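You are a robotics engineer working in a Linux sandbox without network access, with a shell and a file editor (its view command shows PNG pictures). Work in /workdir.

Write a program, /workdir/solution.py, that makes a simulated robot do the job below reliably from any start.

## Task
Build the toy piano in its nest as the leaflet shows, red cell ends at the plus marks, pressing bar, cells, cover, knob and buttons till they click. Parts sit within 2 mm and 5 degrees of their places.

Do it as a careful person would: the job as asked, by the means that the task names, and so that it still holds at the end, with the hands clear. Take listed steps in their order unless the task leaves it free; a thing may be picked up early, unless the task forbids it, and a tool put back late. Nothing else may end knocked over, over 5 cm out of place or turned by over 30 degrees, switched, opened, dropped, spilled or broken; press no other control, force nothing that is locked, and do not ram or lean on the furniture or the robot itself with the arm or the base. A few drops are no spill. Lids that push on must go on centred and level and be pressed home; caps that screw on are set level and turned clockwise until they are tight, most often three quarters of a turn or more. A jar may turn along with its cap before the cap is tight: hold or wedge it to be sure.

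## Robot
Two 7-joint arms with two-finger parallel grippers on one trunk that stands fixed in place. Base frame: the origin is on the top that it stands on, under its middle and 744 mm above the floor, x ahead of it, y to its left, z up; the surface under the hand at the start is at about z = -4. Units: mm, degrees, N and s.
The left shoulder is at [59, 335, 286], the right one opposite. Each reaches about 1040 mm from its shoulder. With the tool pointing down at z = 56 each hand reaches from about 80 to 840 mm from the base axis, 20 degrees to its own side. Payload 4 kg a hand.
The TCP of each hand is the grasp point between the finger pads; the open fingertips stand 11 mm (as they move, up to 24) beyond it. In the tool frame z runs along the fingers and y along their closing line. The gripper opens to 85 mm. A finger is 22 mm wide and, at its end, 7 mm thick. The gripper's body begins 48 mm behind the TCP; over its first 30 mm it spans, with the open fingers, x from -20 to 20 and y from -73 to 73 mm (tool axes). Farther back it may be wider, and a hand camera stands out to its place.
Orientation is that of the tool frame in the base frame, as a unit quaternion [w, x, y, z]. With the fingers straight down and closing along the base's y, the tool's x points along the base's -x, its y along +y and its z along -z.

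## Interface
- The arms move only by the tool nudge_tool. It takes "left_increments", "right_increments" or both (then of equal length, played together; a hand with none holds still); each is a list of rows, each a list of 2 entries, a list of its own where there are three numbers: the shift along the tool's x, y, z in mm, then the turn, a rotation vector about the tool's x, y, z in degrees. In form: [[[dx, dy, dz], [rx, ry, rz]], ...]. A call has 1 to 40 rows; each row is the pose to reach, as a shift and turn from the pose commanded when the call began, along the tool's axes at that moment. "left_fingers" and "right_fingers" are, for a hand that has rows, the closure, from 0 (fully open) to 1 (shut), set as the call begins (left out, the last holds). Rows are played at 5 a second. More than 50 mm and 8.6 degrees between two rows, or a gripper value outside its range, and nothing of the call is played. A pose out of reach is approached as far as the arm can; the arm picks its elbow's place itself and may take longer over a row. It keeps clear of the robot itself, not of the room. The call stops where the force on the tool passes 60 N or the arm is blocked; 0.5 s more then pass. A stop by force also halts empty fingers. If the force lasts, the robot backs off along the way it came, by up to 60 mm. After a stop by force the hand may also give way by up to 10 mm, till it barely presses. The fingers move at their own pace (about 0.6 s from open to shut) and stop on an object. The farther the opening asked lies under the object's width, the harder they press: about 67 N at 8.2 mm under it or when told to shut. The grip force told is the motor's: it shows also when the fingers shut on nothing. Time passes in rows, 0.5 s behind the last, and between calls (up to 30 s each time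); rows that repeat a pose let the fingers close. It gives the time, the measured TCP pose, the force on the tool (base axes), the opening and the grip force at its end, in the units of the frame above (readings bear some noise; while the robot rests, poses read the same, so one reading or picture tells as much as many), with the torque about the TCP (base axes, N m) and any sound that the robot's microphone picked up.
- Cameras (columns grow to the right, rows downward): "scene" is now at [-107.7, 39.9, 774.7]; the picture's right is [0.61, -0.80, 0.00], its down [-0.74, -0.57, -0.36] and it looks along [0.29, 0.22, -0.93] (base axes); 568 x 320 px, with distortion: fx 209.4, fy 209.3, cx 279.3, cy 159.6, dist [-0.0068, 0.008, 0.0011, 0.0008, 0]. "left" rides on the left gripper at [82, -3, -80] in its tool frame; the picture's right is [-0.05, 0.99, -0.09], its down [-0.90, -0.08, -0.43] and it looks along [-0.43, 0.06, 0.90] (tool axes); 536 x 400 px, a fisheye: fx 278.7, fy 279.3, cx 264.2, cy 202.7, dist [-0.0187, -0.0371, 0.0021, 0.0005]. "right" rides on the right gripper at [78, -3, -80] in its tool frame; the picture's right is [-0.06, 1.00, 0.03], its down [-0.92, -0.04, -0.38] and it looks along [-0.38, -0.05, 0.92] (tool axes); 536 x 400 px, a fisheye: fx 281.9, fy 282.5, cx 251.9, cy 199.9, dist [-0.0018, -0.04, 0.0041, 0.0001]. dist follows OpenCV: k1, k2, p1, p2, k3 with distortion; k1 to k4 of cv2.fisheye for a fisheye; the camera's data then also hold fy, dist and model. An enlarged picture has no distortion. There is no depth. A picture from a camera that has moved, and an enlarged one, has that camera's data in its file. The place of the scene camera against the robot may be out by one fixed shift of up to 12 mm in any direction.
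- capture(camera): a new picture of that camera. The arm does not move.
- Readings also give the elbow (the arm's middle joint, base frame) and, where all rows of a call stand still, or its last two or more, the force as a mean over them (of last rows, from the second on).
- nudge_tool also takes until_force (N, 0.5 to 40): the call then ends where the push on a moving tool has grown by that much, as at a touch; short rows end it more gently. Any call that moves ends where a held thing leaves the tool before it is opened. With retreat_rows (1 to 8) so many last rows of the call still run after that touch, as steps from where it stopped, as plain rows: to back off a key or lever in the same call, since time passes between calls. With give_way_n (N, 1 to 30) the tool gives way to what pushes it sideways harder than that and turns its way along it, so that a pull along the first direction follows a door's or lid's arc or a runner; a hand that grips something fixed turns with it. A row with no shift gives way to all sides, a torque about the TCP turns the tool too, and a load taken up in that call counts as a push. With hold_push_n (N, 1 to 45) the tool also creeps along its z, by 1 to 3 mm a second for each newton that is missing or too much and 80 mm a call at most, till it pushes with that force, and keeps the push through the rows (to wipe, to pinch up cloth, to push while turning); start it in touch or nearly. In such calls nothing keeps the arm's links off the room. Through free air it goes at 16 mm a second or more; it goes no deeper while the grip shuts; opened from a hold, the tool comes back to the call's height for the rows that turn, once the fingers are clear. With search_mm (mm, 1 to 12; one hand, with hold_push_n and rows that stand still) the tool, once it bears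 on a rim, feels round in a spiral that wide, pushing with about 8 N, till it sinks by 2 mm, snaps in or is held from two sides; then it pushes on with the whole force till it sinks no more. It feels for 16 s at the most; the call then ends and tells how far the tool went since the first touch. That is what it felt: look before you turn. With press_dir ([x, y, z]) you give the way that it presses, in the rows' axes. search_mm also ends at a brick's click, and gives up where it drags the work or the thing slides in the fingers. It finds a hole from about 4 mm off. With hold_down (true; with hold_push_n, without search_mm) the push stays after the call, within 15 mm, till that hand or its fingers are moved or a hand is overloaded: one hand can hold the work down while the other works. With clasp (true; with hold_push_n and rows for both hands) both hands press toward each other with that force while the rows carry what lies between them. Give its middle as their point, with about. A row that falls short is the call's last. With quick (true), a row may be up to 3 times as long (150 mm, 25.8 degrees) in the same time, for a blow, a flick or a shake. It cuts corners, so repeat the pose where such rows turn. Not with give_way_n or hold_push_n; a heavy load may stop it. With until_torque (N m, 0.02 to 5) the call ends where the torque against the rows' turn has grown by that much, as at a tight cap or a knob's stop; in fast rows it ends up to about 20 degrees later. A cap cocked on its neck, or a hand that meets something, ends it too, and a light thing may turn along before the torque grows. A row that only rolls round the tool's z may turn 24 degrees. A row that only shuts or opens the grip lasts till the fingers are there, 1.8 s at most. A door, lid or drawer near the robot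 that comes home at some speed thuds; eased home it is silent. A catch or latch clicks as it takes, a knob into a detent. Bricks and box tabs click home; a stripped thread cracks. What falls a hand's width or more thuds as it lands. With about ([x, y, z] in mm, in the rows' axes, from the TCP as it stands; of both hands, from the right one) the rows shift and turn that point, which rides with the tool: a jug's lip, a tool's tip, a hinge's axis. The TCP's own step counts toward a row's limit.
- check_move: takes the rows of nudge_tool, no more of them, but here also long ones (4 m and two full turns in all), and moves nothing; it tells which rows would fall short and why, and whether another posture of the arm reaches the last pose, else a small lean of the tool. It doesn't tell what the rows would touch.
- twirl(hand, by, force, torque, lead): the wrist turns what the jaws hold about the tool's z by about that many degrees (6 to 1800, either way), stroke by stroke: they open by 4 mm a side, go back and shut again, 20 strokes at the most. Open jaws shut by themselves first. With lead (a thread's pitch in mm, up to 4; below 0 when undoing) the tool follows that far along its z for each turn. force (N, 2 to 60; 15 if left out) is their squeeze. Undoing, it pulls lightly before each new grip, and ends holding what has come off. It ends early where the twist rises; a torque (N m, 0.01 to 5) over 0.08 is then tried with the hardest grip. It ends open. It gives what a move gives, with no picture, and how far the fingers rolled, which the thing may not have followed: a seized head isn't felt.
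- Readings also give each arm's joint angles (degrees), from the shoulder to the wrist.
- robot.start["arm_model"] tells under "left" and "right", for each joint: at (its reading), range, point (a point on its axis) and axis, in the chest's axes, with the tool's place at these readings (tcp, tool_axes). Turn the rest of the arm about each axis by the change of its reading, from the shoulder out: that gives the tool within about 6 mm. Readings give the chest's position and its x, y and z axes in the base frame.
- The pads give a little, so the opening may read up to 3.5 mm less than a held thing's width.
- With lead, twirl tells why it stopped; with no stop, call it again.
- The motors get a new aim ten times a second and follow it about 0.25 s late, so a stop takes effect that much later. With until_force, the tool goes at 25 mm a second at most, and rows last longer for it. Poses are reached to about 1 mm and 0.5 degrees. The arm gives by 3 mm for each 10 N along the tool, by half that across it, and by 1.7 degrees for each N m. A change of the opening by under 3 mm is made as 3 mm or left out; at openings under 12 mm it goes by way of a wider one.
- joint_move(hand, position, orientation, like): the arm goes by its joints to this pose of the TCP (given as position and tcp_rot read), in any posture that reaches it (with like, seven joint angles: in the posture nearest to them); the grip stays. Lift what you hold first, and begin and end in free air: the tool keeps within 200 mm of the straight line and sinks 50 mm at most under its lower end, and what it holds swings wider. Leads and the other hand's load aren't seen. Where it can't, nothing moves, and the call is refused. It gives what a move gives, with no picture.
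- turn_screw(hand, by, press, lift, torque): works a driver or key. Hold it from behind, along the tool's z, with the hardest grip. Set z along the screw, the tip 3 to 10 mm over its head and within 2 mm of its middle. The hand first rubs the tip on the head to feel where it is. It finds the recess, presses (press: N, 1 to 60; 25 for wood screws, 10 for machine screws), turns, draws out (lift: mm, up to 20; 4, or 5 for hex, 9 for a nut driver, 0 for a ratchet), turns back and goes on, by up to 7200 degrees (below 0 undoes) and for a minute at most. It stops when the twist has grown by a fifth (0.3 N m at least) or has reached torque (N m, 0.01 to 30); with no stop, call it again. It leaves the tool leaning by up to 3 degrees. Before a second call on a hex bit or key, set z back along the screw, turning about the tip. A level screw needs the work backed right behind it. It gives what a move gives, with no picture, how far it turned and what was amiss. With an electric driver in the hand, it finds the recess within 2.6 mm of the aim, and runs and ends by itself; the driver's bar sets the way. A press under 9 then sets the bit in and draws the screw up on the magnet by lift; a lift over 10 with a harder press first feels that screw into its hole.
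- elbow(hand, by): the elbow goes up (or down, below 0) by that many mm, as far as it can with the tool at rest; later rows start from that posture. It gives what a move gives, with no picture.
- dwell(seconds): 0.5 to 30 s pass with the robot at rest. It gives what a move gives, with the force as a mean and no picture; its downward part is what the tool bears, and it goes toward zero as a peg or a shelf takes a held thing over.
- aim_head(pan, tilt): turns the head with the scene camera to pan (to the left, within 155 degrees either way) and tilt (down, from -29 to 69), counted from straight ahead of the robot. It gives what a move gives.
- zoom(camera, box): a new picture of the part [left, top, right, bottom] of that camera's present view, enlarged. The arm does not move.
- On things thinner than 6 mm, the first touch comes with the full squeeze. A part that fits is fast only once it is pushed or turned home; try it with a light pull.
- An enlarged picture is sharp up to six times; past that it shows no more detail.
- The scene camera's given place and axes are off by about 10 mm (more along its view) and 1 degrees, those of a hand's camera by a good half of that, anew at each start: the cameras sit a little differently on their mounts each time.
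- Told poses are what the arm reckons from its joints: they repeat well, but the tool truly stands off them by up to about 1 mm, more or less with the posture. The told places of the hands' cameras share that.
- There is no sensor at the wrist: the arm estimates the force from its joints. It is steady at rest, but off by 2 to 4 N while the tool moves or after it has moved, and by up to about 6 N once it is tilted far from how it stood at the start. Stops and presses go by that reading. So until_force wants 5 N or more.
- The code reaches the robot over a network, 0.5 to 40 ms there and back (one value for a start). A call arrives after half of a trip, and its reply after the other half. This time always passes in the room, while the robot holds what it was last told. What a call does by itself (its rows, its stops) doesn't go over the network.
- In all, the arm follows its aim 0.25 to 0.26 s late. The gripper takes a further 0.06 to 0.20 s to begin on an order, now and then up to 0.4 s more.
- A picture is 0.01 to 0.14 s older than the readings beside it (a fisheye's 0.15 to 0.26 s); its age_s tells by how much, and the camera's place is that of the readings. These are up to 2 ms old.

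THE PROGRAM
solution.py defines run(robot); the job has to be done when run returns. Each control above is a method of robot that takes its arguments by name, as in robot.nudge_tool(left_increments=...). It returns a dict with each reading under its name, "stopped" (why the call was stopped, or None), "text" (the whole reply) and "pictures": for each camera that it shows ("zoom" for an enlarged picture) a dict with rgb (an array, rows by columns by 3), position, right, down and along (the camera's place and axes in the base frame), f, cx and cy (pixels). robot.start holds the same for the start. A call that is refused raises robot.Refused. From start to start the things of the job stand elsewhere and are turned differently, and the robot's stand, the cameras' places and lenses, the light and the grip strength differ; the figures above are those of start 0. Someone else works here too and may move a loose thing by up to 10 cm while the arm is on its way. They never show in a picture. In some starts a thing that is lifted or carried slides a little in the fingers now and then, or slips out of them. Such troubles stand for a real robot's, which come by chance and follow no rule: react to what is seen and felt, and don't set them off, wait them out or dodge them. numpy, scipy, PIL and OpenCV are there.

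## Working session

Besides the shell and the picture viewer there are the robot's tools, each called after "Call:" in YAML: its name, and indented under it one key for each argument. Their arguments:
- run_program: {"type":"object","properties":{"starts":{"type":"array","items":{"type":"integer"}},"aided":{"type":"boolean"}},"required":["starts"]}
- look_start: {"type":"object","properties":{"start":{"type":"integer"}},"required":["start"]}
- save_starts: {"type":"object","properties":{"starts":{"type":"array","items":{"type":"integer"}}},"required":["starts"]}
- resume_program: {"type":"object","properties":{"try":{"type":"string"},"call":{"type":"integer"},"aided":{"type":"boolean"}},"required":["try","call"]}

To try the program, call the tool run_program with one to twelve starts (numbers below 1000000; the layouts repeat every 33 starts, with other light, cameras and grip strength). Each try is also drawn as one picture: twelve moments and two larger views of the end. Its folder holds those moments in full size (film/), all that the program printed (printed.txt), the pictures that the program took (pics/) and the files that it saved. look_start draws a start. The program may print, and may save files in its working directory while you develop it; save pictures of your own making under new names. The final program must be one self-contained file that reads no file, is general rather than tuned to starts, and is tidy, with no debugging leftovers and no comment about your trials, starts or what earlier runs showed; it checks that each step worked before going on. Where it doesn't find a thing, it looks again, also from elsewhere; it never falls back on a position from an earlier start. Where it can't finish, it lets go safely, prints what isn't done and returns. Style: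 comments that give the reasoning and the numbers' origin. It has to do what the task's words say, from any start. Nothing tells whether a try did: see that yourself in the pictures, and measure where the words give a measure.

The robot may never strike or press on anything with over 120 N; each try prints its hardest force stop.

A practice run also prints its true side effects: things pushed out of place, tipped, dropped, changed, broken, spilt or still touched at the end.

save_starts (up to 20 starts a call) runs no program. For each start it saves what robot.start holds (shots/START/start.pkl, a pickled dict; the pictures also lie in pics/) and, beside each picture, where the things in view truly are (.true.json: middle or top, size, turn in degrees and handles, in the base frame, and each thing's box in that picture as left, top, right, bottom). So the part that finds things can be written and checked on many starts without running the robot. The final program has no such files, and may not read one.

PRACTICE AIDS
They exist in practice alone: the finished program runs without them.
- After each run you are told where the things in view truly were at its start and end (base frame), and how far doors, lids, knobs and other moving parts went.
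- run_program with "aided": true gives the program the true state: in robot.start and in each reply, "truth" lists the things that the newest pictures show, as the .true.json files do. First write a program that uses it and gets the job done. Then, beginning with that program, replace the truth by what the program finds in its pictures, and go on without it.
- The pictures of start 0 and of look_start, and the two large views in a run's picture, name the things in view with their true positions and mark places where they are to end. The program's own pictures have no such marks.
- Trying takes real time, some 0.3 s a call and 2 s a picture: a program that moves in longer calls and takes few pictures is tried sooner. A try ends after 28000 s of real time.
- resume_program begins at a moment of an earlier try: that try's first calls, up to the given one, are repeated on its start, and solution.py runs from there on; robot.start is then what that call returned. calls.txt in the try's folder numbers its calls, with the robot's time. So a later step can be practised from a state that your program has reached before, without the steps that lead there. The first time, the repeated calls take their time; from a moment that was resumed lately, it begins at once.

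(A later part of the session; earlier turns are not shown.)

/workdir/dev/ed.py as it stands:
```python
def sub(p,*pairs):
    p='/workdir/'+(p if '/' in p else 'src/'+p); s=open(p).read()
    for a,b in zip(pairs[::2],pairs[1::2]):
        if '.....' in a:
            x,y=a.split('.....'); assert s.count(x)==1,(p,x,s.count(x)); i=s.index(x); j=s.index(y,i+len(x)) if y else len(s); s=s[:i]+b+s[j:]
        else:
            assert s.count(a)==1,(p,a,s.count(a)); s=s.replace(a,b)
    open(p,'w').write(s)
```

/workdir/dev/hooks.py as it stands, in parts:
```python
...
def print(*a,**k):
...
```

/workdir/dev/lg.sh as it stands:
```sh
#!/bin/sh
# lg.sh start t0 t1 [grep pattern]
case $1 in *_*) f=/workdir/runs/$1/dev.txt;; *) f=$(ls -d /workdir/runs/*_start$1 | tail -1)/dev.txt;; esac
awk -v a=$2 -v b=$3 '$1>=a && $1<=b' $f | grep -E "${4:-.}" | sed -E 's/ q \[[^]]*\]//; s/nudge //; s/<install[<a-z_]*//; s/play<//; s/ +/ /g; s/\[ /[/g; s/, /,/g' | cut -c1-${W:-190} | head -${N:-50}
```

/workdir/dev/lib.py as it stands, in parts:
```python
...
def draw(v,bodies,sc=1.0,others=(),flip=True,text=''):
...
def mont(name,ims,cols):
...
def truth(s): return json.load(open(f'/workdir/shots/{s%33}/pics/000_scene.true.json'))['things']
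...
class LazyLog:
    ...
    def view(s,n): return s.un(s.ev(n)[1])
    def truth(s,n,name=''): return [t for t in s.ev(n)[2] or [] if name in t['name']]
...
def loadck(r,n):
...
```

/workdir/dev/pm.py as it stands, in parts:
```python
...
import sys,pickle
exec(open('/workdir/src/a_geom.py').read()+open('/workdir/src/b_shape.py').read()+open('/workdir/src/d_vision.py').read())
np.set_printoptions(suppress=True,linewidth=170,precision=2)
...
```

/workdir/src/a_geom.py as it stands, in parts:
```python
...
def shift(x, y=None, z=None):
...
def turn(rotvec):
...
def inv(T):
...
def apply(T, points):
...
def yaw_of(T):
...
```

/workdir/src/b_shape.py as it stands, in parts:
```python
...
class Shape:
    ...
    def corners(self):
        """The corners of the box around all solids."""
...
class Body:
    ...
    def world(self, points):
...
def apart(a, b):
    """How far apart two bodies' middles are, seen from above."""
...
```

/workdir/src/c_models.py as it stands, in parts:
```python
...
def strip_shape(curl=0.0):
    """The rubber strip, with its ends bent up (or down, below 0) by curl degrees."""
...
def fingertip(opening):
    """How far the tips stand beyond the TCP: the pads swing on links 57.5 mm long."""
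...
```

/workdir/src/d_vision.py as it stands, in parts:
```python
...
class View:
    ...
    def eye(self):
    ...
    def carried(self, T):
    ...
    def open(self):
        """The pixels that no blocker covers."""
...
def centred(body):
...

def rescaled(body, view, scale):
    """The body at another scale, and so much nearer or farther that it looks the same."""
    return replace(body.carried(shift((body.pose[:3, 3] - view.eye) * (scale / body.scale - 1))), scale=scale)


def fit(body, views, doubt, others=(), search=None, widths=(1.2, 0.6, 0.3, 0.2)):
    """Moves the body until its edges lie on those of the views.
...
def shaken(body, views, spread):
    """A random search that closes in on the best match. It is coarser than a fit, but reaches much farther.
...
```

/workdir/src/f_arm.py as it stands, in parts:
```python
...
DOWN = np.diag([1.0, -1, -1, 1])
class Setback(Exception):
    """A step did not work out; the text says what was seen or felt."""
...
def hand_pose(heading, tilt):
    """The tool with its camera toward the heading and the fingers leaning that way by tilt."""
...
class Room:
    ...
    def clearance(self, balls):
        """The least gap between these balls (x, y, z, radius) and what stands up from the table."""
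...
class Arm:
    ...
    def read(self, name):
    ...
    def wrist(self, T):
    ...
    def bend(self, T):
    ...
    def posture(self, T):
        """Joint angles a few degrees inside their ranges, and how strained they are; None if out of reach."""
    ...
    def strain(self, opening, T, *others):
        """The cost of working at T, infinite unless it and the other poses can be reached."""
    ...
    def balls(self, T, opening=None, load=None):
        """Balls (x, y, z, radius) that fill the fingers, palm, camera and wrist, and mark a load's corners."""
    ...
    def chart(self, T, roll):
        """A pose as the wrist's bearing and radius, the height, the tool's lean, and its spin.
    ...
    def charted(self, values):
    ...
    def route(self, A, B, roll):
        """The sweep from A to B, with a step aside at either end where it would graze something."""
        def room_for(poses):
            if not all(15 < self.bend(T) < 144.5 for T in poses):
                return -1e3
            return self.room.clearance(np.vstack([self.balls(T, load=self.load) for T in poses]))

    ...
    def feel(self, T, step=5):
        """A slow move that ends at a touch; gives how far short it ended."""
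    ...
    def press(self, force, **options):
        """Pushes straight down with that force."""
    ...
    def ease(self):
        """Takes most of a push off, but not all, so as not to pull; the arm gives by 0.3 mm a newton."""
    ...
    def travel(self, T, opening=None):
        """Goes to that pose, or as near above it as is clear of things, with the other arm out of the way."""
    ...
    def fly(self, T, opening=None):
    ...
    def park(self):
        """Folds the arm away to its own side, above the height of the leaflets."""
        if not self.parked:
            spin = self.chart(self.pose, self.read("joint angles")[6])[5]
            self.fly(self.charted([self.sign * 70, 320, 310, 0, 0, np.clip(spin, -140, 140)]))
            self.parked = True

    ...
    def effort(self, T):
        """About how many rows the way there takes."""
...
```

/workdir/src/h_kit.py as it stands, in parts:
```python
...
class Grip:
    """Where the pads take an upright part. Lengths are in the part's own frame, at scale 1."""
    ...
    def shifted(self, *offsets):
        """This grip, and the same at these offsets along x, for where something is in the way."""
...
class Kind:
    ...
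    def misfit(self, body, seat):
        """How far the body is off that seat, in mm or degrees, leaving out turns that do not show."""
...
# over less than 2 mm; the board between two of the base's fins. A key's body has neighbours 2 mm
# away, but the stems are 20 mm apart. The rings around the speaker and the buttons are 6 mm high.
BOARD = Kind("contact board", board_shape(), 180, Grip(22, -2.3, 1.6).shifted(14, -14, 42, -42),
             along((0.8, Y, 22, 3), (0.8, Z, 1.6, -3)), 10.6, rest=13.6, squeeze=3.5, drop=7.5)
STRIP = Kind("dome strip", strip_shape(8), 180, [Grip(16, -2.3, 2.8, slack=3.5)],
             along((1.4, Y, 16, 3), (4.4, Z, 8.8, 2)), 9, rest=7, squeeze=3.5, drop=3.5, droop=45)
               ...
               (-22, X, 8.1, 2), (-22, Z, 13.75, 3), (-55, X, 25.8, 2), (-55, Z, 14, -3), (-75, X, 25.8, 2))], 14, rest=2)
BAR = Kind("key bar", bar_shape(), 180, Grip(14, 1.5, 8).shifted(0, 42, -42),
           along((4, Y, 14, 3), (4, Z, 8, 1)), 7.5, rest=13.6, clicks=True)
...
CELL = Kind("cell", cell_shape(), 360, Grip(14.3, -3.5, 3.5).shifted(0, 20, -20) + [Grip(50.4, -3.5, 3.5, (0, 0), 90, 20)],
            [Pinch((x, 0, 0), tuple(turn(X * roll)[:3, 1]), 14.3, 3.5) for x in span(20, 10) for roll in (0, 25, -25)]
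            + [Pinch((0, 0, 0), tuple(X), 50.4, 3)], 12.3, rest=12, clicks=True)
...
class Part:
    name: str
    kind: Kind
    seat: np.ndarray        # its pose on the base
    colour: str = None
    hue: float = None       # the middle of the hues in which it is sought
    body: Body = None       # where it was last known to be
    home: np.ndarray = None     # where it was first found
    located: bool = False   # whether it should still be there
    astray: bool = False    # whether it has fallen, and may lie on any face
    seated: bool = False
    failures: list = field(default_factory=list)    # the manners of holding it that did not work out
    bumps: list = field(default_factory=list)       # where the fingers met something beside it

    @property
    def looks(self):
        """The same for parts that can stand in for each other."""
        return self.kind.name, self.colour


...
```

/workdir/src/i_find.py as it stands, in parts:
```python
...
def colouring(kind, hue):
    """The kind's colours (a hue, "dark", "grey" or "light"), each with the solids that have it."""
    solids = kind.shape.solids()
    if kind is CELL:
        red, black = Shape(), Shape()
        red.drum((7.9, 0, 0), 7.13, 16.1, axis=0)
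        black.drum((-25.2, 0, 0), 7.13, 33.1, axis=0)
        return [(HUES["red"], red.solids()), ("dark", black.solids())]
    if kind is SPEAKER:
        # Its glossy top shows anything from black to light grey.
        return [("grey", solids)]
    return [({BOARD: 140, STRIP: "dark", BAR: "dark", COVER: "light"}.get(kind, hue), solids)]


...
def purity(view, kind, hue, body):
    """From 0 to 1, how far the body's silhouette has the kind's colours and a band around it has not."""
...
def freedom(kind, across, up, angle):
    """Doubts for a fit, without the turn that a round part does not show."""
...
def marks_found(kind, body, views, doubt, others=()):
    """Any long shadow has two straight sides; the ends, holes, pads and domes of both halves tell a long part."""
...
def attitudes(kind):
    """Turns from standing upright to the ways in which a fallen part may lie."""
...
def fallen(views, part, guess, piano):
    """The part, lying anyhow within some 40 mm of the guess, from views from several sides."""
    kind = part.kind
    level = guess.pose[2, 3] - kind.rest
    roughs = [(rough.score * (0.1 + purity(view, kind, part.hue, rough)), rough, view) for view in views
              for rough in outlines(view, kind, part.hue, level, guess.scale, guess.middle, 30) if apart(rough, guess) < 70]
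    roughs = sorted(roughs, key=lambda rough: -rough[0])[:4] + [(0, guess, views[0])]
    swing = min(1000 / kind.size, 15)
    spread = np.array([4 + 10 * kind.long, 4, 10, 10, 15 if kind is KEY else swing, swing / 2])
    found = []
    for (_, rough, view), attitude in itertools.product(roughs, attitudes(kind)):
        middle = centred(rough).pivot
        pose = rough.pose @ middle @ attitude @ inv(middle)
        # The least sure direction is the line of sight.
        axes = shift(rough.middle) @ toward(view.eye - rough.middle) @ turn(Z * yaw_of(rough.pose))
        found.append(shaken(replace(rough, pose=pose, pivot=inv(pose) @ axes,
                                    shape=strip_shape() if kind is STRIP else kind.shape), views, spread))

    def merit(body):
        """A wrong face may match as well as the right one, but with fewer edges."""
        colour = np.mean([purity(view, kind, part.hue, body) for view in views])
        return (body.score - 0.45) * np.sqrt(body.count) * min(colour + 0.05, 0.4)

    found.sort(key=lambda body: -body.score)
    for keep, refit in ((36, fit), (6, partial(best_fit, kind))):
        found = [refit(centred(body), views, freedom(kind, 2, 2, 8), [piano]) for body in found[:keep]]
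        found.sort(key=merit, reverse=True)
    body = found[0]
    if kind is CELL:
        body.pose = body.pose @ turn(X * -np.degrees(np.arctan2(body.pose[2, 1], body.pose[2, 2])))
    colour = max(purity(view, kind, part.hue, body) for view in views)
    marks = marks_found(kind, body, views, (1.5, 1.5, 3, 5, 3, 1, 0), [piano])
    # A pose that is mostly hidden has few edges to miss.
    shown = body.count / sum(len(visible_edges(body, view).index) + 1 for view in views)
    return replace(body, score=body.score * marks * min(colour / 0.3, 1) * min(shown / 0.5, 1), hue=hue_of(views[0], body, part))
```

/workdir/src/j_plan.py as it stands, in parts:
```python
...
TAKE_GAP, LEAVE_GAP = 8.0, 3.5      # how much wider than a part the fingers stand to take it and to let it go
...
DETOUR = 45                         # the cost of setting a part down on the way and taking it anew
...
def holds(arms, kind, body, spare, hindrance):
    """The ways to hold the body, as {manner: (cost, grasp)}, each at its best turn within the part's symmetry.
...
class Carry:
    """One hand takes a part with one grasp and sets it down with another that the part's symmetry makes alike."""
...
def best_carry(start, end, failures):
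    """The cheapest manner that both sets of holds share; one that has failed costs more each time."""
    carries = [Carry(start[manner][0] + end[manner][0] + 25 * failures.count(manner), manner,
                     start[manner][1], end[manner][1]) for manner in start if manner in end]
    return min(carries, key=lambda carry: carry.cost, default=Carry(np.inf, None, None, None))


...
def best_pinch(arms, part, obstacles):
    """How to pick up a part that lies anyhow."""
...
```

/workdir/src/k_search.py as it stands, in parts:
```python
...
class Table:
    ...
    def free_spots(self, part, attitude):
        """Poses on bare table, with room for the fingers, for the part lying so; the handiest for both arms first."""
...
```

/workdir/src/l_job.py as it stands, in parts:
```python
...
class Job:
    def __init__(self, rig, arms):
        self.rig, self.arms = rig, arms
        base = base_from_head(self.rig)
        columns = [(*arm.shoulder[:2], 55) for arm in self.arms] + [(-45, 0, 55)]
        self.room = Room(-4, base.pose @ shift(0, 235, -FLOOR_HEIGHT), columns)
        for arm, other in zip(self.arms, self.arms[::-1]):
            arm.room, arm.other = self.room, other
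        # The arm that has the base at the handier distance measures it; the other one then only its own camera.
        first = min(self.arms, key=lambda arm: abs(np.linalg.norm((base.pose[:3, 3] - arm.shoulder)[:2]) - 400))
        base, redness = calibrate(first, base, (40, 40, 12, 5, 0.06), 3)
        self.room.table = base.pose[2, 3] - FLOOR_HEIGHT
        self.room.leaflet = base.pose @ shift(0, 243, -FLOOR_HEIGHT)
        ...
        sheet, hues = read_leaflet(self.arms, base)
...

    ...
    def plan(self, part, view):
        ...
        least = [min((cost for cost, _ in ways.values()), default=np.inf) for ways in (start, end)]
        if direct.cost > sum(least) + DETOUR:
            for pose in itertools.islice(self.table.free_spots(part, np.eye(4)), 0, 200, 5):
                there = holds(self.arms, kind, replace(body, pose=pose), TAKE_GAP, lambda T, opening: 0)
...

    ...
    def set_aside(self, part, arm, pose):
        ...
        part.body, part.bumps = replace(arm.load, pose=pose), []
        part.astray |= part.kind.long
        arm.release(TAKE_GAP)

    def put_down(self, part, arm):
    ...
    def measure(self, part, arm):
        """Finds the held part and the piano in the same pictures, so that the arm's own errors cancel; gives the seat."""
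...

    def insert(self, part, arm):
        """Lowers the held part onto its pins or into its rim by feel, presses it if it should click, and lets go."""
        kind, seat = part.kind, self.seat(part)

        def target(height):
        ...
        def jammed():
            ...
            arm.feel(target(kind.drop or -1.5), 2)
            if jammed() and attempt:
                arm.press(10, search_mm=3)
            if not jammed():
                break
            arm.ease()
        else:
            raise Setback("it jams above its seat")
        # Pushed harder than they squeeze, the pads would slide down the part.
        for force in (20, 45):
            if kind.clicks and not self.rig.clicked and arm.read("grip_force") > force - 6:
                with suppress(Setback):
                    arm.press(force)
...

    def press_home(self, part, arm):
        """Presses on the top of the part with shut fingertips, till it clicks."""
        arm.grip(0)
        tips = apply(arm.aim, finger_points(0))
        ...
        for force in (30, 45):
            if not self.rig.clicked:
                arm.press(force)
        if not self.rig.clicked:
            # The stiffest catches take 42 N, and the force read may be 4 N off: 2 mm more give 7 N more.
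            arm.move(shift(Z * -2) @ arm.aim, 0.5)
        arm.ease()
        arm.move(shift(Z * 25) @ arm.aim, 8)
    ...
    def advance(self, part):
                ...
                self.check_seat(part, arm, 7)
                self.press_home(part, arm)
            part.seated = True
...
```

```bash
cd /workdir && cat > /tmp/e.py <<'EOF'
exec(open('/workdir/dev/ed.py').read())
sub('i_find.py','BOARD: 140','BOARD: 152')
sub('h_kit.py','Grip(14, 1.5, 8).shifted(0, 42, -42)','Grip(14, 1.5, 8).shifted(28, 56)',
'''# away, but the stems are 20 mm apart. The rings around the speaker and the buttons are 6 mm high.
''','''# away, but the stems are 20 mm apart. The plain bar is held off its middle, so that the camera sees
# one of its ends. The rings around the speaker and the buttons are 6 mm high.
''',
'''    seated: bool = False
''','''    seated: bool = False
    detours: int = 0        # how often it has been set down on the way
''')
sub('j_plan.py','''    """The cheapest manner that both sets of holds share; one that has failed costs more each time."""
    carries = [Carry(start[manner][0] + end[manner][0] + 25 * failures.count(manner), manner,
                     start[manner][1], end[manner][1]) for manner in start if manner in end]
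''','''    """The cheapest manner that both sets of holds share; one that has failed costs more each time, and so does its arm."""
    carries = [Carry(start[manner][0] + end[manner][0] + sum(20 * (other == manner) + 8 * (other.arm is manner.arm) for other in failures),
                     manner, start[manner][1], end[manner][1]) for manner in start if manner in end]
''')
sub('f_arm.py','''        """Folds the arm away to its own side, above the height of the leaflets."""
.....            self.parked = True
''','''        """Swings the arm out to its own side, above the height of the leaflets, so that the upper arm leans away too."""
        if not self.parked:
            spin = np.clip(self.chart(self.pose, self.read("joint angles")[6])[5], -140, 140)
            places = [self.charted([self.sign * 80, radius, 310, 0, 0, spin]) for radius in (460, 390, 320)]
            self.fly(max(places, key=lambda T: min(self.room.clearance(self.balls(T)), 40)))
''')
sub('l_job.py','columns = [(*arm.shoulder[:2], 55) for arm in self.arms] + [(-45, 0, 55)]','columns = [(*arm.shoulder[:2], 63) for arm in self.arms] + [(-45, 0, 63)]',
'''        if direct.cost > sum(least) + DETOUR:
.....        cost, carry, pose = min(options''','''        # Each detour makes the next one dearer, the more so for a long part, which only goes back to its rack.
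        detour = DETOUR * (1 + part.detours * (3 if kind.long else 1))
        if direct.cost > sum(least) + detour:
            for pose in itertools.islice(self.table.free_spots(part, np.eye(4)), 0, 200, 5):
                there = holds(self.arms, kind, replace(body, pose=pose), TAKE_GAP, lambda T, opening: 0)
                first, second = best_carry(start, there, part.failures), best_carry(there, end, part.failures)
                options.append((first.cost + second.cost + detour, first, pose))
                if options[-1][0] < sum(least) + detour + 8:
                    break
        if part.astray:
            pinch = best_pinch(self.arms, part, near)
            options.append((pinch.cost + detour + least[1], pinch, None))
''',
'''        part.astray |= part.kind.long
''','''        part.astray |= part.kind.long
        part.detours += 1
''',
'''            if jammed() and attempt:
.....        else:
            raise Setback("it jams''','''            if not jammed():
                break
            if attempt:
                arm.press(10, search_mm=3)
                if self.rig.clicked or not jammed() and self.lined_up(part, arm):
                    break
            arm.ease()
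            arm.feel(shift(Z * (target(kind.entry + 4) - arm.aim)[2, 3]) @ arm.aim)
''',
'''    def insert(self, part, arm):
''','''    def lined_up(self, part, arm):
        """Whether the held part is right over its seat: it sinks just as well where it has slid off beside its pins."""
        seat = self.measure(part, arm)
        load = arm.load.carried(arm.pose)
        return part.kind.misfit(load, seat.carried(shift(Z * (load.pose - seat.pose)[2, 3]))) < 3

    def insert(self, part, arm):
''')
EOF
python3 /tmp/e.py; cat > /tmp/t.py <<'EOF'
exec(open('/workdir/dev/lib.py').read())
L=LazyLog('017_start30'); job=loadck('017_start30',438)
job=job if not isinstance(job,(tuple,list)) else job[0]
part=[p for p in job.parts if p.name=='key bar'][0]
vs=[L.view(n) for n in (152,151,150)]
print(part.body.pose[:3,3],part.body.score, job.seat(part).pose[:3,3], L.truth(152,'bar'))
b=fallen(vs,part,part.body,job.piano); print(b.score,b.pose)
g=fit(centred(part.body),vs,freedom(BAR,2,2,8),[job.piano]); print(g.score,g.count,g.pose)
print([purity(v,BAR,None,g) for v in vs], marks_found(BAR,g,vs,(1.5,1.5,3,5,3,1,0),[job.piano]))
print([purity(v,BAR,None,b) for v in vs], marks_found(BAR,b,vs,(1.5,1.5,3,5,3,1,0),[job.piano]))
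mont('a',[draw(v,[x],0.75,[job.piano]) for x in (g,b) for v in vs],3)
EOF
python3 /tmp/t.py
```

```text
[358.43 161.34  29.19] 0.9441547653272243 [357.77 162.46  31.65] [{'name': 'key bar', 'centre': [358.0, 162.0, 35.0], 'size': [232.0, 13.0, 8.0], 'yaw': -97.0, 'tilt': 180, 'foot_top_z': [31.0, 39.0]}]
0.19092830453719875 [[ -0.13   0.55  -0.82 361.44]
 [ -0.99  -0.07   0.12 161.4 ]
 [  0.01   0.83   0.56  31.9 ]
 [  0.     0.     0.     1.  ]]
0.8422398903877572 1168 [[ -0.13   0.98   0.14 357.45]
 [ -0.99  -0.13  -0.02 161.65]
 [  0.    -0.14   0.99  30.72]
 [  0.     0.     0.     1.  ]]
[0.9743177903973171, 0.951721587939208, 0.9386759738520007] 0.5964310099206477
[0.9732120288265593, 0.9662395269327114, 0.7736001397808276] 0.22865742117585316
```

View /workdir/v/a.png

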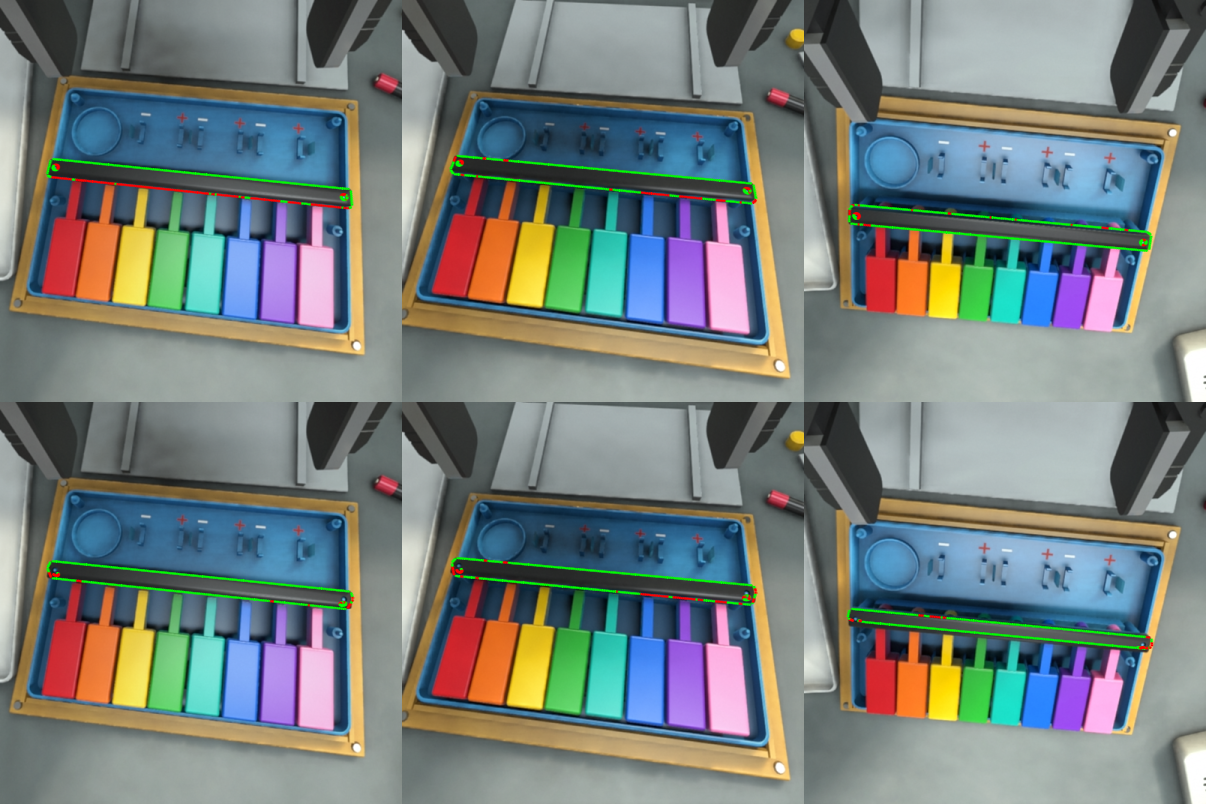

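```bash
cd /workdir && cat > /tmp/e.py <<'EOF'
exec(open('/workdir/dev/ed.py').read())
sub('i_find.py','''    found = []
    for (_, rough, view), attitude in itertools.product(roughs, attitudes(kind)):
        middle = centred(rough).pivot
        pose = rough.pose @ middle @ attitude @ inv(middle)
''','''    found = [replace(guess, score=1.0)]
    for (_, rough, view), attitude in itertools.product(roughs, attitudes(kind)):
        pose = turned(rough, attitude).pose
''',
'''        found.append(shaken(replace(rough, pose=pose, pivot=inv(pose) @ axes,
                                    shape=strip_shape() if kind is STRIP else kind.shape), views, spread))
''','''        found.append(shaken(replace(rough, pose=pose, pivot=inv(pose) @ axes, shape=kind.laid), views, spread))
''',
'''    body = found[0]
    if kind is CELL:
        body.pose = body.pose @ turn(X * -np.degrees(np.arctan2(body.pose[2, 1], body.pose[2, 2])))
    colour = max(purity(view, kind, part.hue, body) for view in views)
    marks = marks_found(kind, body, views, (1.5, 1.5, 3, 5, 3, 1, 0), [piano])
''','''    body, marks = max(((body, marks_found(kind, body, views, (1.5, 1.5, 3, 5, 3, 1, 0), [piano])) for body in found),
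                      key=lambda pair: merit(pair[0]) * pair[1])
    if kind is CELL:
        body.pose = body.pose @ turn(X * -np.degrees(np.arctan2(body.pose[2, 1], body.pose[2, 2])))
    if kind is BAR and body.pose[:3, 2] @ guess.pose[:3, 2] < -0.5:
        body = turned(body, DOWN)
    colour = max(purity(view, kind, part.hue, body) for view in views)
''')
sub('d_vision.py','''def rescaled(''','''def turned(body, attitude):
    """The body turned about its own middle."""
    middle = centred(body).pivot
    return replace(body, pose=body.pose @ middle @ attitude @ inv(middle))


def rescaled(''')
sub('l_job.py','''        if not self.rig.clicked:
            part.astray = True
            raise Setback("it does not click")''','''        if not self.rig.clicked:
            if part.kind is BAR and part.astray:
                # It looks the same from below, but clicks only the right way up.
                part.body = turned(part.body, DOWN)
            part.astray = True
            raise Setback("it does not click")''')
EOF
python3 /tmp/e.py; python3 /tmp/t.py | head -7; grep -n "def turned\|turned" src/*.py | head -20;  W=230 N=44 dev/lg.sh 017_start32 985 1026 | sed -E "s/\{'until_force': 8\}//; s/stopped in row [0-9]+ \([a-z]+ hand\): //; s/best_fit<best_fit<//; s/<insert//; s/<advance//; s/the force on the tool.*//; s/'press_dir': \[[^]]*\]//" | grep -v " view "
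```

```text
[358.43 161.34  29.19] 0.9441547653272243 [357.77 162.46  31.65] [{'name': 'key bar', 'centre': [358.0, 162.0, 35.0], 'size': [232.0, 13.0, 8.0], 'yaw': -97.0, 'tilt': 180, 'foot_top_z': [31.0, 39.0]}]
0.5246106135039308 [[ -0.13   0.99   0.08 357.86]
 [ -0.99  -0.13  -0.01 161.72]
 [  0.    -0.08   1.    30.77]
 [  0.     0.     0.     1.  ]]
0.8422398903877572 1168 [[ -0.13   0.98   0.14 357.45]
 [ -0.99  -0.13  -0.02 161.65]
src/d_vision.py:181:    """The body shifted and turned along its pivot's axes, and scaled."""
src/d_vision.py:190:def turned(body, attitude):
src/d_vision.py:191:    """The body turned about its own middle."""
src/h_kit.py:131:    """The parts in the leaflet's order, with the colours read from it and the cells turned to the plus marks."""
src/i_find.py:181:        pose = turned(rough, attitude).pose
src/i_find.py:200:        body = turned(body, DOWN)
src/l_job.py:57:        """Looks at an upright part from above, with the hand that is likely to take it, turned about as it will be then."""
src/l_job.py:272:                part.body = turned(part.body, DOWN)
 985.6 c582 l move<feel<take 5  p [396.1,244.8,40.6] F [0.9,-0.9,0.4] o 26.5 0.0 
 987.3 c583 l move<feel<take 6  p [396.4,244.9,30.0] F [1.2,1.9,0.3] o 26.5 0.1 
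 988.8 c584 l grip<close_on<take 3 p [396.4,244.8,30.2] F [0.5,2.3,1.2] o 18.1 21.1 
 993.0 c585 l fly<travel 18 p [367.0,336.8,117.6] F [2.5,1.1,-1.3] o 18.1 21.0 
 996.9 c586 l fly<travel 17 p [302.1,421.7,118.4] F [2.2,1.3,-0.5] o 18.1 21.1 
 998.2 c587 l move 4 p [303.4,421.8,105.6] F [2.1,0.3,0.1] o 18.1 21.3 
 998.2 fit#395 measure [187,188] sc 0.97 n 318 d [-1.12 0.06 -0.96] [0.08 0.15 0.01] s 1.027
 998.2 fit#396 measure [187,188] sc 0.81 n 1185 d [-0.52 1.65 1.14] [-0.14 0.06 -0.19] s 1.027
1000.1 c590 l move<feel 5  p [303.5,421.7,90.7] F [2.3,-1.0,0.5] o 18.1 21.1 
1000.1 fit#399 measure [189,190] sc 0.96 n 314 d [0.61 0.23 0.47] [0.3 -0.18 0.05] s 1.027
1000.1 fit#400 measure [189,190] sc 0.63 n 1036 d [-0.48 1.15 0.77] [-0.05 0.02 -0.19] s 1.027
1001.5 c593 l move 3 p [303.8,421.9,87.8] F [1.5,-1.0,0.5] o 18.1 21.0 
1003.2 c594 l move<feel 7  p [304.3,421.9,82.1] F [0.4,-0.6,1.4] o 18.1 20.9 STOP 
1004.9 c595 l press 6 {'hold_push_n': 20,} p [304.6,421.8,81.9] F [-1.8,-2.0,19.6] o 18.1 20.8 
1006.0 c596 l move<ease<release 3 p [304.6,421.8,82.0] F [-0.5,-1.2,7.4] o 18.1 21.2 
1007.8 c597 l grip<release 3 p [304.5,421.8,82.1] F [-0.1,-0.4,1.0] o 21.9 0.1 
1009.1 c598 l release 4 p [304.5,422.3,104.8] F [0.0,0.4,0.9] o 21.9 0.0 
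1010.2 c599 l move<check_seat 3 p [304.6,421.8,109.1] F [0.7,0.9,1.5] o 21.9 0.0 
1011.9 c600 l grip<check_seat 3 p [304.6,421.7,109.0] F [0.7,0.8,1.5] o 70.5 0.0 
1011.9 fit#402 check_seat [191] sc 0.66 n 176 d [-1.51 0.79 -0.24] [0.04 -0.02 -0.03] s 1.027
1011.9 fit#403 check_seat [191] sc 0.99 n 213 d [0.05 1.14 2.16] [-0.15 1.29 -0. ] s 1.027
1013.7 c602 l grip<press_home 3 p [304.6,421.7,108.9] F [0.6,0.8,1.5] o 0.0 21.2 
1015.2 c603 l move<feel<press_home 5  p [304.5,418.0,97.2] F [1.4,1.2,1.4] o 0.0 21.4 
1017.1 c604 l move<feel<press_home 8  p [304.2,418.0,90.0] F [1.2,-0.6,1.6] o 0.0 16.1 STOP 
1018.8 c605 l press<press_home 6 {'hold_push_n': 30,} p [304.9,419.0,88.6] F [-1.3,-1.9,29.5] o 0.0 15.9 
1020.5 c606 l press<press_home 6 {'hold_push_n': 45,} p [305.0,418.7,88.3] F [-3.1,-2.5,44.6] o 0.0 16.4 
1022.5 c607 l move<press_home 7 p [305.1,418.6,88.2] F [-3.9,-2.7,50.7] o 0.0 16.1 
1023.6 c608 l move<ease<press_home 3 p [304.8,418.7,89.0] F [0.8,-1.0,13.1] o 0.0 16.0 
1025.3 c609 l move<press_home 6 p [304.4,418.4,109.4] F [1.2,1.2,0.4] o 0.0 21.0 
1025.3 SETBACK yellow button: it does not click
1025.3 TRY ck609 yellow button astray
```

```bash
cd /workdir && cat > dev/q.sh <<'EOF'
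#!/bin/sh
W=${W:-240} /workdir/dev/lg.sh "$@" | sed -E "s/\{'until_force': 8\}//; s/stopped in row [0-9]+ \([a-z]+ hand\): //; s/best_fit<best_fit<//; s/<advance//; s/the force on the tool ch.*//; s/'press_dir': \[[^]]*\]//; s/hold_push_n//"
EOF
chmod +x dev/q.sh; N=60 dev/q.sh 017_start32 900 1230 "PLAN|FALLEN|press|heard|STOP|SETB|check_seat.*sc"
```

```text
 905.4 c532 l press<insert 6 {'': 20,} p [344.2,321.7,76.7] F [-1.5,0.9,21.9] o 27.3 24.6 
 912.2 fit#368 check_seat [177] sc 0.21 n 44 d [0.35 0.25 -0.11] [-0.01 0.01 0.01] s 1.027
 912.2 fit#369 check_seat [177] sc 0.99 n 300 d [-1.01 1.81 1.73] [-0.31 -0.55 0. ] s 1.027
 914.0 c539 l grip<press_home 3 p [343.4,321.4,108.8] F [0.8,-1.6,-1.4] o 0.0 18.8 
 915.6 c540 l move<feel<press_home 5  p [344.1,323.2,95.0] F [1.6,1.2,-0.8] o 0.0 19.2 
 917.5 c541 l move<feel<press_home 8  p [344.1,322.4,87.7] F [2.5,1.3,0.0] o 0.0 16.2 STOP 
 919.2 c542 l press<press_home 6 {'': 30,} p [344.8,322.5,86.0] F [-1.3,1.0,29.3] o 0.0 15.2 {'heard': 'snap'}
 920.3 c543 l move<ease<press_home 3 p [344.6,322.5,86.3] F [2.5,3.3,8.8] o 0.0 15.9 
 922.0 c544 l move<press_home 6 p [344.1,322.5,108.1] F [1.9,0.3,-0.8] o 0.0 19.1 
 927.0 PLAN red button [475.14 198.53 10.47] tilt 3 left Grip [0 0] 17.9 0 0 30 
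 950.9 c562 l move<feel<insert 7  p [304.4,461.6,80.3] F [1.4,-0.7,-0.5] o 18.4 18.4 STOP 
 952.6 c563 l press<insert 6 {'': 20,} p [305.2,461.5,80.0] F [-1.6,-1.5,19.9] o 18.4 18.2 
 959.4 fit#385 check_seat [184] sc 0.81 n 112 d [-1.32 0.34 -0.15] [-0. -0.02 -0.06] s 1.027
 959.4 fit#386 check_seat [184] sc 0.98 n 213 d [-0.26 0.94 1.43] [-0.32 2.06 -0. ] s 1.027
 961.2 c570 l grip<press_home 3 p [303.9,461.1,108.8] F [2.3,0.3,-0.9] o 0.0 21.2 
 962.7 c571 l move<feel<press_home 5  p [305.1,461.8,95.9] F [1.0,0.6,0.0] o 0.0 21.5 
 964.7 c572 l move<feel<press_home 9  p [304.8,461.7,88.6] F [-0.5,0.0,1.6] o 0.0 15.5 STOP 
 966.5 c573 l press<press_home 6 {'': 30,} p [305.6,462.0,87.8] F [-4.3,-1.2,29.7] o 0.0 16.7 
 968.2 c574 l press<press_home 6 {'': 45,} p [305.4,462.0,86.8] F [-6.8,-1.5,45.9] o 0.0 15.8 {'heard': 'snap'}
 969.3 c575 l move<ease<press_home 3 p [305.1,462.1,87.3] F [-1.6,-0.5,10.6] o 0.0 16.1 
 971.0 c576 l move<press_home 6 p [304.8,461.6,109.3] F [-0.1,0.4,0.1] o 0.0 21.0 
 976.6 PLAN yellow button [396.37 246.49 5.83] tilt 3 left Grip [0 0] 17.9 0 10 5 
1003.2 c594 l move<feel<insert 7  p [304.3,421.9,82.1] F [0.4,-0.6,1.4] o 18.1 20.9 STOP 
1004.9 c595 l press<insert 6 {'': 20,} p [304.6,421.8,81.9] F [-1.8,-2.0,19.6] o 18.1 20.8 
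1011.9 fit#402 check_seat [191] sc 0.66 n 176 d [-1.51 0.79 -0.24] [0.04 -0.02 -0.03] s 1.027
1011.9 fit#403 check_seat [191] sc 0.99 n 213 d [0.05 1.14 2.16] [-0.15 1.29 -0. ] s 1.027
1013.7 c602 l grip<press_home 3 p [304.6,421.7,108.9] F [0.6,0.8,1.5] o 0.0 21.2 
1015.2 c603 l move<feel<press_home 5  p [304.5,418.0,97.2] F [1.4,1.2,1.4] o 0.0 21.4 
1017.1 c604 l move<feel<press_home 8  p [304.2,418.0,90.0] F [1.2,-0.6,1.6] o 0.0 16.1 STOP 
1018.8 c605 l press<press_home 6 {'': 30,} p [304.9,419.0,88.6] F [-1.3,-1.9,29.5] o 0.0 15.9 
1020.5 c606 l press<press_home 6 {'': 45,} p [305.0,418.7,88.3] F [-3.1,-2.5,44.6] o 0.0 16.4 
1022.5 c607 l move<press_home 7 p [305.1,418.6,88.2] F [-3.9,-2.7,50.7] o 0.0 16.1 
1023.6 c608 l move<ease<press_home 3 p [304.8,418.7,89.0] F [0.8,-1.0,13.1] o 0.0 16.0 
1025.3 c609 l move<press_home 6 p [304.4,418.4,109.4] F [1.2,1.2,0.4] o 0.0 21.0 
1025.3 SETBACK yellow button: it does not click
1040.0 FALLEN #407 yellow button [194,193,192] sc 0.89 n 550 [304.23 420.22 56.87] up [0. 0. 1.] cpu 5 []
1040.0 PLAN yellow button [304.23 420.22 56.87] tilt 0 left Grip [0 0] 17.9 0 0 40 
1071.7 c632 l move<feel<insert 7  p [303.4,419.9,80.6] F [2.6,1.0,1.9] o 18.4 22.0 STOP 
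1073.4 c633 l press<insert 6 {'': 20,} p [303.7,420.0,80.4] F [0.5,1.2,18.3] o 18.4 21.7 
1080.2 fit#421 check_seat [200] sc 0.74 n 181 d [-1.64 0.29 0.01] [-0.03 -0.02 -0.05] s 1.027
1080.2 fit#422 check_seat [200] sc 0.98 n 214 d [0.04 0.95 1.74] [0.74 1.71 -0. ] s 1.027
1082.0 c640 l grip<press_home 3 p [303.1,420.5,108.5] F [2.5,0.9,0.2] o 0.0 18.3 
1083.5 c641 l move<feel<press_home 5  p [303.4,420.6,96.8] F [2.3,1.8,-0.4] o 0.0 18.9 
1085.5 c642 l move<feel<press_home 9  p [303.1,420.5,88.5] F [2.5,0.9,1.3] o 0.0 16.2 STOP 
1087.3 c643 l press<press_home 6 {'': 30,} p [303.9,420.9,88.1] F [-0.9,-1.9,28.7] o 0.0 15.9 
1089.0 c644 l press<press_home 6 {'': 45,} p [303.9,420.6,87.0] F [-5.0,-1.0,45.4] o 0.0 16.0 {'heard': 'snap'}
1090.1 c645 l move<ease<press_home 3 p [303.6,420.6,87.4] F [-0.1,0.2,11.4] o 0.0 15.9 
1091.8 c646 l move<press_home 6 p [303.0,420.5,107.9] F [0.5,1.0,-1.9] o 0.0 18.2 
1096.4 PLAN green button [446.49 22.33 10.6 ] tilt 3 left Grip [0 0] 17.9 0 10 5 
1121.1 c664 l move<feel<insert 7  p [304.1,377.0,80.9] F [1.4,-1.3,-0.2] o 18.4 19.0 STOP 
1122.8 c665 l press<insert 6 {'': 20,} p [304.2,377.4,80.6] F [0.8,-1.7,19.5] o 18.4 19.9 
1129.9 fit#438 check_seat [207] sc 0.69 n 199 d [0.5 0.43 -0.38] [0.02 0.01 0.12] s 1.027
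1129.9 fit#439 check_seat [207] sc 0.98 n 213 d [-0.79 0.81 2.31] [0.88 -0.6 -0. ] s 1.027
1131.7 c672 l grip<press_home 3 p [303.1,377.4,108.9] F [0.9,-0.2,0.4] o 0.0 21.1 
1133.2 c673 l move<feel<press_home 5  p [299.4,381.2,97.7] F [1.5,-2.2,1.5] o 0.0 20.8 
1135.2 c674 l move<feel<press_home 9  p [300.7,381.5,90.0] F [1.4,-1.0,1.8] o 0.0 16.4 STOP 
1137.0 c675 l press<press_home 6 {'': 30,} p [302.3,380.9,88.3] F [0.4,-4.0,29.0] o 0.0 16.3 
1138.7 c676 l press<press_home 6 {'': 45,} p [302.2,381.2,88.0] F [-2.9,-4.1,49.8] o 0.0 16.3 
1140.6 c677 l move<press_home 7 p [302.3,381.4,87.9] F [-2.5,-5.3,51.3] o 0.0 15.8 
1141.7 c678 l move<ease<press_home 3 p [301.2,381.5,89.6] F [1.7,-1.9,13.4] o 0.0 16.0 
```

```bash
cd /workdir && grep -hE "STOP" runs/01[67]_*/dev.txt | grep -vE "changed by as much" | cut -c1-40,100-260 | sed -E 's/ +/ /g' | head -20; grep -lE "passed|60 N" runs/01[67]_*/dev.txt;  N=14 dev/q.sh 017_start14 640 665 | grep -v " view "
```

```text
 849.7 c422 nudge l fly<travel<insert q [-60, 38, -57, 131, 33, 50, -19] STOP stopped in row 17 (left hand): the held thing left the tool; the commanded pose is now the measured one {'stopped in row
 260.3 c120 nudge l fly<travel<insertq [22, 23, 29, 136, -7, 37, -140] STOP stopped in row 14 (left hand): the held thing left the tool; the commanded pose is now the measured one {'stopped in row 1
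 741.7 c401 nudge r press<insert<advasearch_mm': 3} p [303.4, -95.5, 57.8] F [-1.8, -0.6, 1.3] o 13.6 20.8 q [67, 31, 32, 128, -38, 28, -100] STOP stopped in row 6 (right hand): it sank and bears ag
 614.4 c365 nudge l press<insert<advaearch_mm': 3} p [363.8, 175.2, 62.0] F [-2.2, 0.5, 2.4] o 14.3 58.3 q [1, 35, -36, 124, 39, 33, 34] STOP stopped in row 6 (left hand): it sank and bears again, o
 190.7 c85 nudge l move<feel<set_asid.5] o 11.6 0.1 q [57, 34, 10, 108, -9, 39, -131] STOP stopped in row 11 (left hand): the held thing left the tool; the commanded pose is now the measured one {'s
1396.4 c767 nudge l fly<travel<insert[32, 35, -9, 99, 18, 43, -68] STOP stopped in row 11 (left hand): the held thing left the tool; the commanded pose is now the measured one {'stopped in row 11 (l
 655.5 c371 nudge l fly<park<travel 2[39, 64, 82, 68, -64, 91, -88] STOP stopped in row 16 (left hand): the force on the tool passed its limit at 60 N (the readings are from after the stop); the com
 187.0 c83 nudge l fly<travel<insert [45, 44, 26, 91, -10, 52, -103] STOP stopped in row 6 (left hand): the held thing left the tool; the commanded pose is now the measured one {'stopped in row 6 (
 343.9 c162 nudge l fly<travel<insertq [5, 29, 41, 125, -32, 36, -20] STOP stopped in row 9 (left hand): the held thing left the tool; the commanded pose is now the measured one {'stopped in row 9 (
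 949.4 c485 nudge l fly<travel<insert q [26, 36, -6, 101, 5, 43, -9] STOP stopped in row 6 (left hand): the held thing left the tool; the commanded pose is now the measured one {'stopped in row 6 (l
 601.2 c359 nudge r press<insert<advasearch_mm': 3} p [360.4, 168.1, 59.4] F [-0.5, -0.3, 0.8] o 13.3 69.5 q [49, 51, -18, 78, 17, 51, 17] STOP stopped in row 6 (right hand): it sank and bears again
runs/017_start14/dev.txt
 641.8 c365 l fly<travel<take 16 p [538.2,-234.9,80.3] F [-1.5,1.3,1.0] o 45.9 0.2 
 644.1 c366 l move<feel<take 9  p [541.2,-235.2,48.6] F [-1.1,0.5,-0.2] o 45.9 0.1 
 644.1 fit#261 take [133,134] sc 0.67 n 363 d [-0.12 0.08 -0.22] [0. 0. -0.] s 0.969
 644.1 fit#262 take [133,134] sc 0.91 n 356 d [-1.26 1.02 -1.25] [8.6 6.48 0. ] s 0.969
 644.1 fit#263 take [134] sc 0.97 n 201 d [-0.13 0.11 -0. ] [0.11 0.11 -0. ] s 0.969
 648.1 c368 l move<feel<take 16  p [544.7,-236.8,37.3] F [-1.0,0.2,-0.5] o 45.9 0.1 {'left hand out of reach,approached as far as the arm can': 'row 15 (row 15: joint 4 at its end (1 is at the shoulder); short by 3.0 mm an
 648.1 SETBACK speaker: the fingers met something beside it
 649.2 c369 l grip<release<let_go 3 p [544.0,-236.7,37.7] F [-1.4,1.4,0.4] o 49.2 0.1 
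 650.7 c370 l release<let_go 4 p [543.3,-235.5,62.9] F [-1.2,1.0,-0.4] o 49.2 0.0 
 650.7 TRY ck370 speaker 
 655.5 c371 l fly<park<travel 21 p [653.2,238.9,163.3] F [0.1,-2.0,0.4] o 48.8 0.1 STOP the force on the tool passed its limit at 60 N (the readings are from after the stop); the commanded pose is now the meas
 657.0 c372 l move<change_posture<fly 5 p [654.0,236.8,223.5] F [-0.8,-0.3,-0.2] o 48.8 0.0 
 662.4 c373 joint l fly<park<travel 0 p [169.4,630.8,369.8] F [0.3,1.8,-0.1] o 49.2 0.2 
```

```bash
cd /workdir && grep -E "c36[58] |c371 " runs/017_start14/dev.txt | cut -c1-600; cat > /tmp/t.py <<'EOF'
exec(open('/workdir/dev/lib.py').read())
job=loadck('017_start14',370)
job=job if not isinstance(job,(tuple,list)) else job[0]
a=job.arms[0]; r=job.room
print(r.leaflet[:3,3],yaw_of(r.leaflet), job.piano.pose[:3,3]); print(apply(inv(r.leaflet),[(653,239,163)]))
print(a.bend(a.pose),a.read('joint angles'),a.pose, a.posture(a.pose))
for t in truth(14): 
    if not any(k in t['name'] for k in ('key','cell','button')): print(t['name'],t.get('centre') or t.get('top'),t['size'])
EOF
python3 /tmp/t.py; grep -E "^ *37[01] " runs/017_start14/calls.txt | cut -c1-200; ls runs/017_start14 runs/017_start14/film | head -60 | tr '\n' ' '
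```

```text
 641.8    c365 nudge l fly<travel<take 16  p [538.2, -234.9, 80.3] F [-1.5, 1.3, 1.0] o 45.9 0.2 q [58, 64, 29, 45, -30, 64, -112]  
 648.1    c368 nudge l move<feel<take 16 {'until_force': 8} p [544.7, -236.8, 37.3] F [-1.0, 0.2, -0.5] o 45.9 0.1 q [50, 84, 33, 2, -33, 92, -124]  {'left hand out of reach, approached as far as the arm can': 'row 15 (row 15: joint 4 at its end (1 is at the shoulder); short by 3.0 mm and 1.0 degrees)'}
 655.5    c371 nudge l fly<park<travel 21  p [653.2, 238.9, 163.3] F [0.1, -2.0, 0.4] o 48.8 0.1 q [39, 64, 82, 68, -64, 91, -88] STOP stopped in row 16 (left hand): the force on the tool passed its limit at 60 N (the readings are from after the stop); the commanded pose is now the measured one {'stopped in row 16 (left hand)': 'the force on the tool passed its limit at 60 N (the readings are from after the stop); the commanded pose is now the measured one'}
[566.68  29.06  -3.01] -93.02610620801954 [321.43  49.44   7.04]
[[-214.2    75.11  166.01]]
0.0 [  49.8   82.1   32.2    1.9  -32.4   93.8 -124. ] [[   0.26    0.97    0.02  543.3 ]
 [   0.97   -0.26   -0.04 -235.5 ]
 [  -0.03    0.03   -1.     62.9 ]
 [   0.      0.      0.      1.  ]] None
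contact board [434.0, 30.0, 12.0] [219.0, 21.0, 2.0]
dome strip [484.0, 24.0, 13.0] [213.0, 15.0, 9.0]
large speaker [547.0, -240.0, 4.0] [39.0, 38.0, 12.0]
piano cover [226.0, -234.0, 20.0] [248.0, 108.0, 45.0]
370 650.7 s nudge_tool
371 655.5 s nudge_tool
runs/017_start14: calls.txt ck108.pkl ck136.pkl ck162.pkl ck190.pkl ck218.pkl ck246.pkl ck275.pkl ck301.pkl ck331.pkl ck362.pkl ck370.pkl ck398.pkl ck423.pkl ck446.pkl ck471.pkl ck498.pkl ck525.pkl ck549.pkl ck55.pkl ck573.pkl ck81.pkl dev.txt film film.png log.pkl pics printed.txt solution.py  runs/017_start14/film: 00_0s.png 01_41s.png 02_88s.png 03_117s.png 04_177s.png 05_251s.png 06_361s.png 07_498s.png 08_684s.png 09_802s.png 10_942s.png 11_1052s.png 
```

View /workdir/shots/14/pics/000_scene.png

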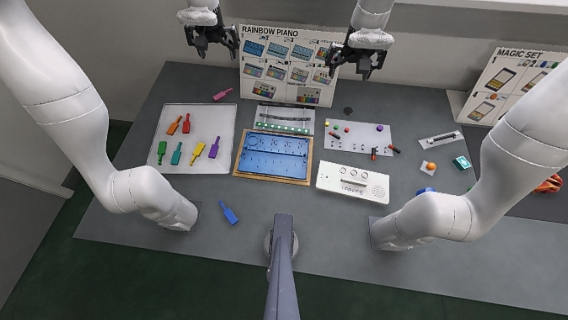

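```bash
cd /workdir && cat > /tmp/e.py <<'EOF'
exec(open('/workdir/dev/ed.py').read())
sub('f_arm.py','''        def room_for(poses):
            if not all(15 < self.bend(T) < 144.5 for T in poses):
''','''        # The elbow's range lets the wrist be 246 to 729 mm from the shoulder, with a little to spare.
        spans = [246, 729] + [np.linalg.norm(self.wrist(T)) for T in (A, B)]

        def room_for(poses):
            if not all(min(spans) - 1 < np.linalg.norm(self.wrist(T)) < max(spans) + 1 for T in poses):
''')
sub('l_job.py','''    def press_home(self, part, arm):
.....        arm.feel(shift(Z * 8) @ T)
''','''    def press_home(self, part):
        """Presses on the middle of the part's top with shut fingertips, till it clicks.

        Upright, their flat ends keep it level; tilted, they bear with one corner, and may cock it.
        """
        top = part.body.world((0, part.kind.grips[0].place[1], part.kind.shape.corners()[-1, 2]))
        ways = []
        for arm, heading, tilt in itertools.product(self.arms, range(0, 360, 15), (0, 3, 10, 20, 30, 40)):
            T = shift(top) @ hand_pose(heading, tilt) @ shift(min(2 * tilt, 10), 0, -fingertip(0))
            ways.append((arm.strain(0, T, shift(Z * 70) @ T) + 10 * tilt + arm.effort(T), arm, T))
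        _, arm, T = min(ways, key=lambda way: way[0])
        arm.travel(T, 0)
''','self.press_home(part, arm)','self.press_home(part)')
EOF
python3 /tmp/e.py; N=70 dev/q.sh 017_start27 360 470 "TRY|PLAN|SETB|FALL|feel<take|view.*take|close_on" | cut -c1-150
```

```text
 377.5 c203 r move<feel<take 8  p [188.6,399.2,48.8] F [-2.3,-0.8,1.3] o 15.6 0.2 
 377.5 view 73 right take
 378.7 c205 r move<feel<take 5  p [187.6,399.0,42.1] F [-0.1,-1.1,0.3] o 15.6 0.0 {'right hand out of reach,approached as far as the arm can': 'row 3 
 378.7 SETBACK green key: the fingers met something beside it
 381.1 TRY ck207 green key 
 384.5 PLAN green key [198.11 419.1 -0.86] tilt 5 right Grip [0 -72] 25.8 270 20 86 ('ASIDE',array([514.09,-161.21,-7.3 ]))
 391.9 c211 r move<feel<take 7  p [212.2,434.9,47.9] F [-0.1,-1.2,0.4] o 32.4 0.1 
 391.9 view 75 right take
 393.1 c213 r move<feel<take 7  p [211.7,435.0,47.4] F [-0.6,-1.3,0.7] o 32.4 0.1 {'right hand out of reach,approached as far as the arm can': 'row 3 
 393.1 SETBACK green key: the fingers met something beside it
 395.5 TRY ck215 green key 
 398.9 PLAN green key [198.31 418.76 -0.75] tilt 5 right Grip [0 -22] 8.1 270 20 278 ('ASIDE',array([514.09,-161.21,-7.3 ]))
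 405.1 c219 r move<feel<take 7  p [190.5,393.3,71.5] F [1.2,-0.2,-0.3] o 15.6 0.1 {'right hand out of reach,approached as far as the arm can': 'row 1 
 405.1 SETBACK green key: the hand met something above it
 405.1 TRY ck219 green key 
 408.5 PLAN green key [198.04 419.03 -0.63] tilt 5 right Grip [0 -22] 8.1 270 10 272 ('ASIDE',array([514.09,-161.21,-7.3 ]))
 415.9 c223 r move<feel<take 7  p [189.9,396.2,46.9] F [-0.2,-1.5,1.4] o 16.0 0.1 
 415.9 view 78 right take
 417.5 c225 r move<feel<take 8  p [187.7,397.2,41.3] F [-2.0,0.3,0.8] o 16.0 0.1 {'right hand out of reach,approached as far as the arm can': 'row 5 (
 417.5 SETBACK green key: the fingers met something beside it
 419.9 TRY ck227 green key 
 423.3 PLAN green key [197.91 419.05 -0.72] tilt 5 right Grip [0 -72] 25.8 270 20 335 ('ASIDE',array([514.09,-161.21,-7.3 ]))
 430.7 c231 r move<feel<take 7  p [212.2,434.6,48.4] F [-0.3,0.5,0.8] o 32.0 0.1 
 430.7 view 80 right take
 431.9 c233 r move<feel<take 8  p [211.6,434.6,47.4] F [-0.7,-0.7,-0.2] o 32.0 0.2 {'right hand out of reach,approached as far as the arm can': 'row 3
 431.9 SETBACK green key: the fingers met something beside it
 434.4 TRY ck235 green key astray
 459.1 FALLEN #166 green key [83,82,81] sc 0.71 n 1015 [198.65 419.4 -1.02] up [-0. 0. 1.] cpu 4 [([199.0,420.0,0.0],0)]
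 459.1 PLAN green key [198.65 419.4 -1.02] tilt 0 left Pinch [0 -55 7] 25.8 90 20 301 
```

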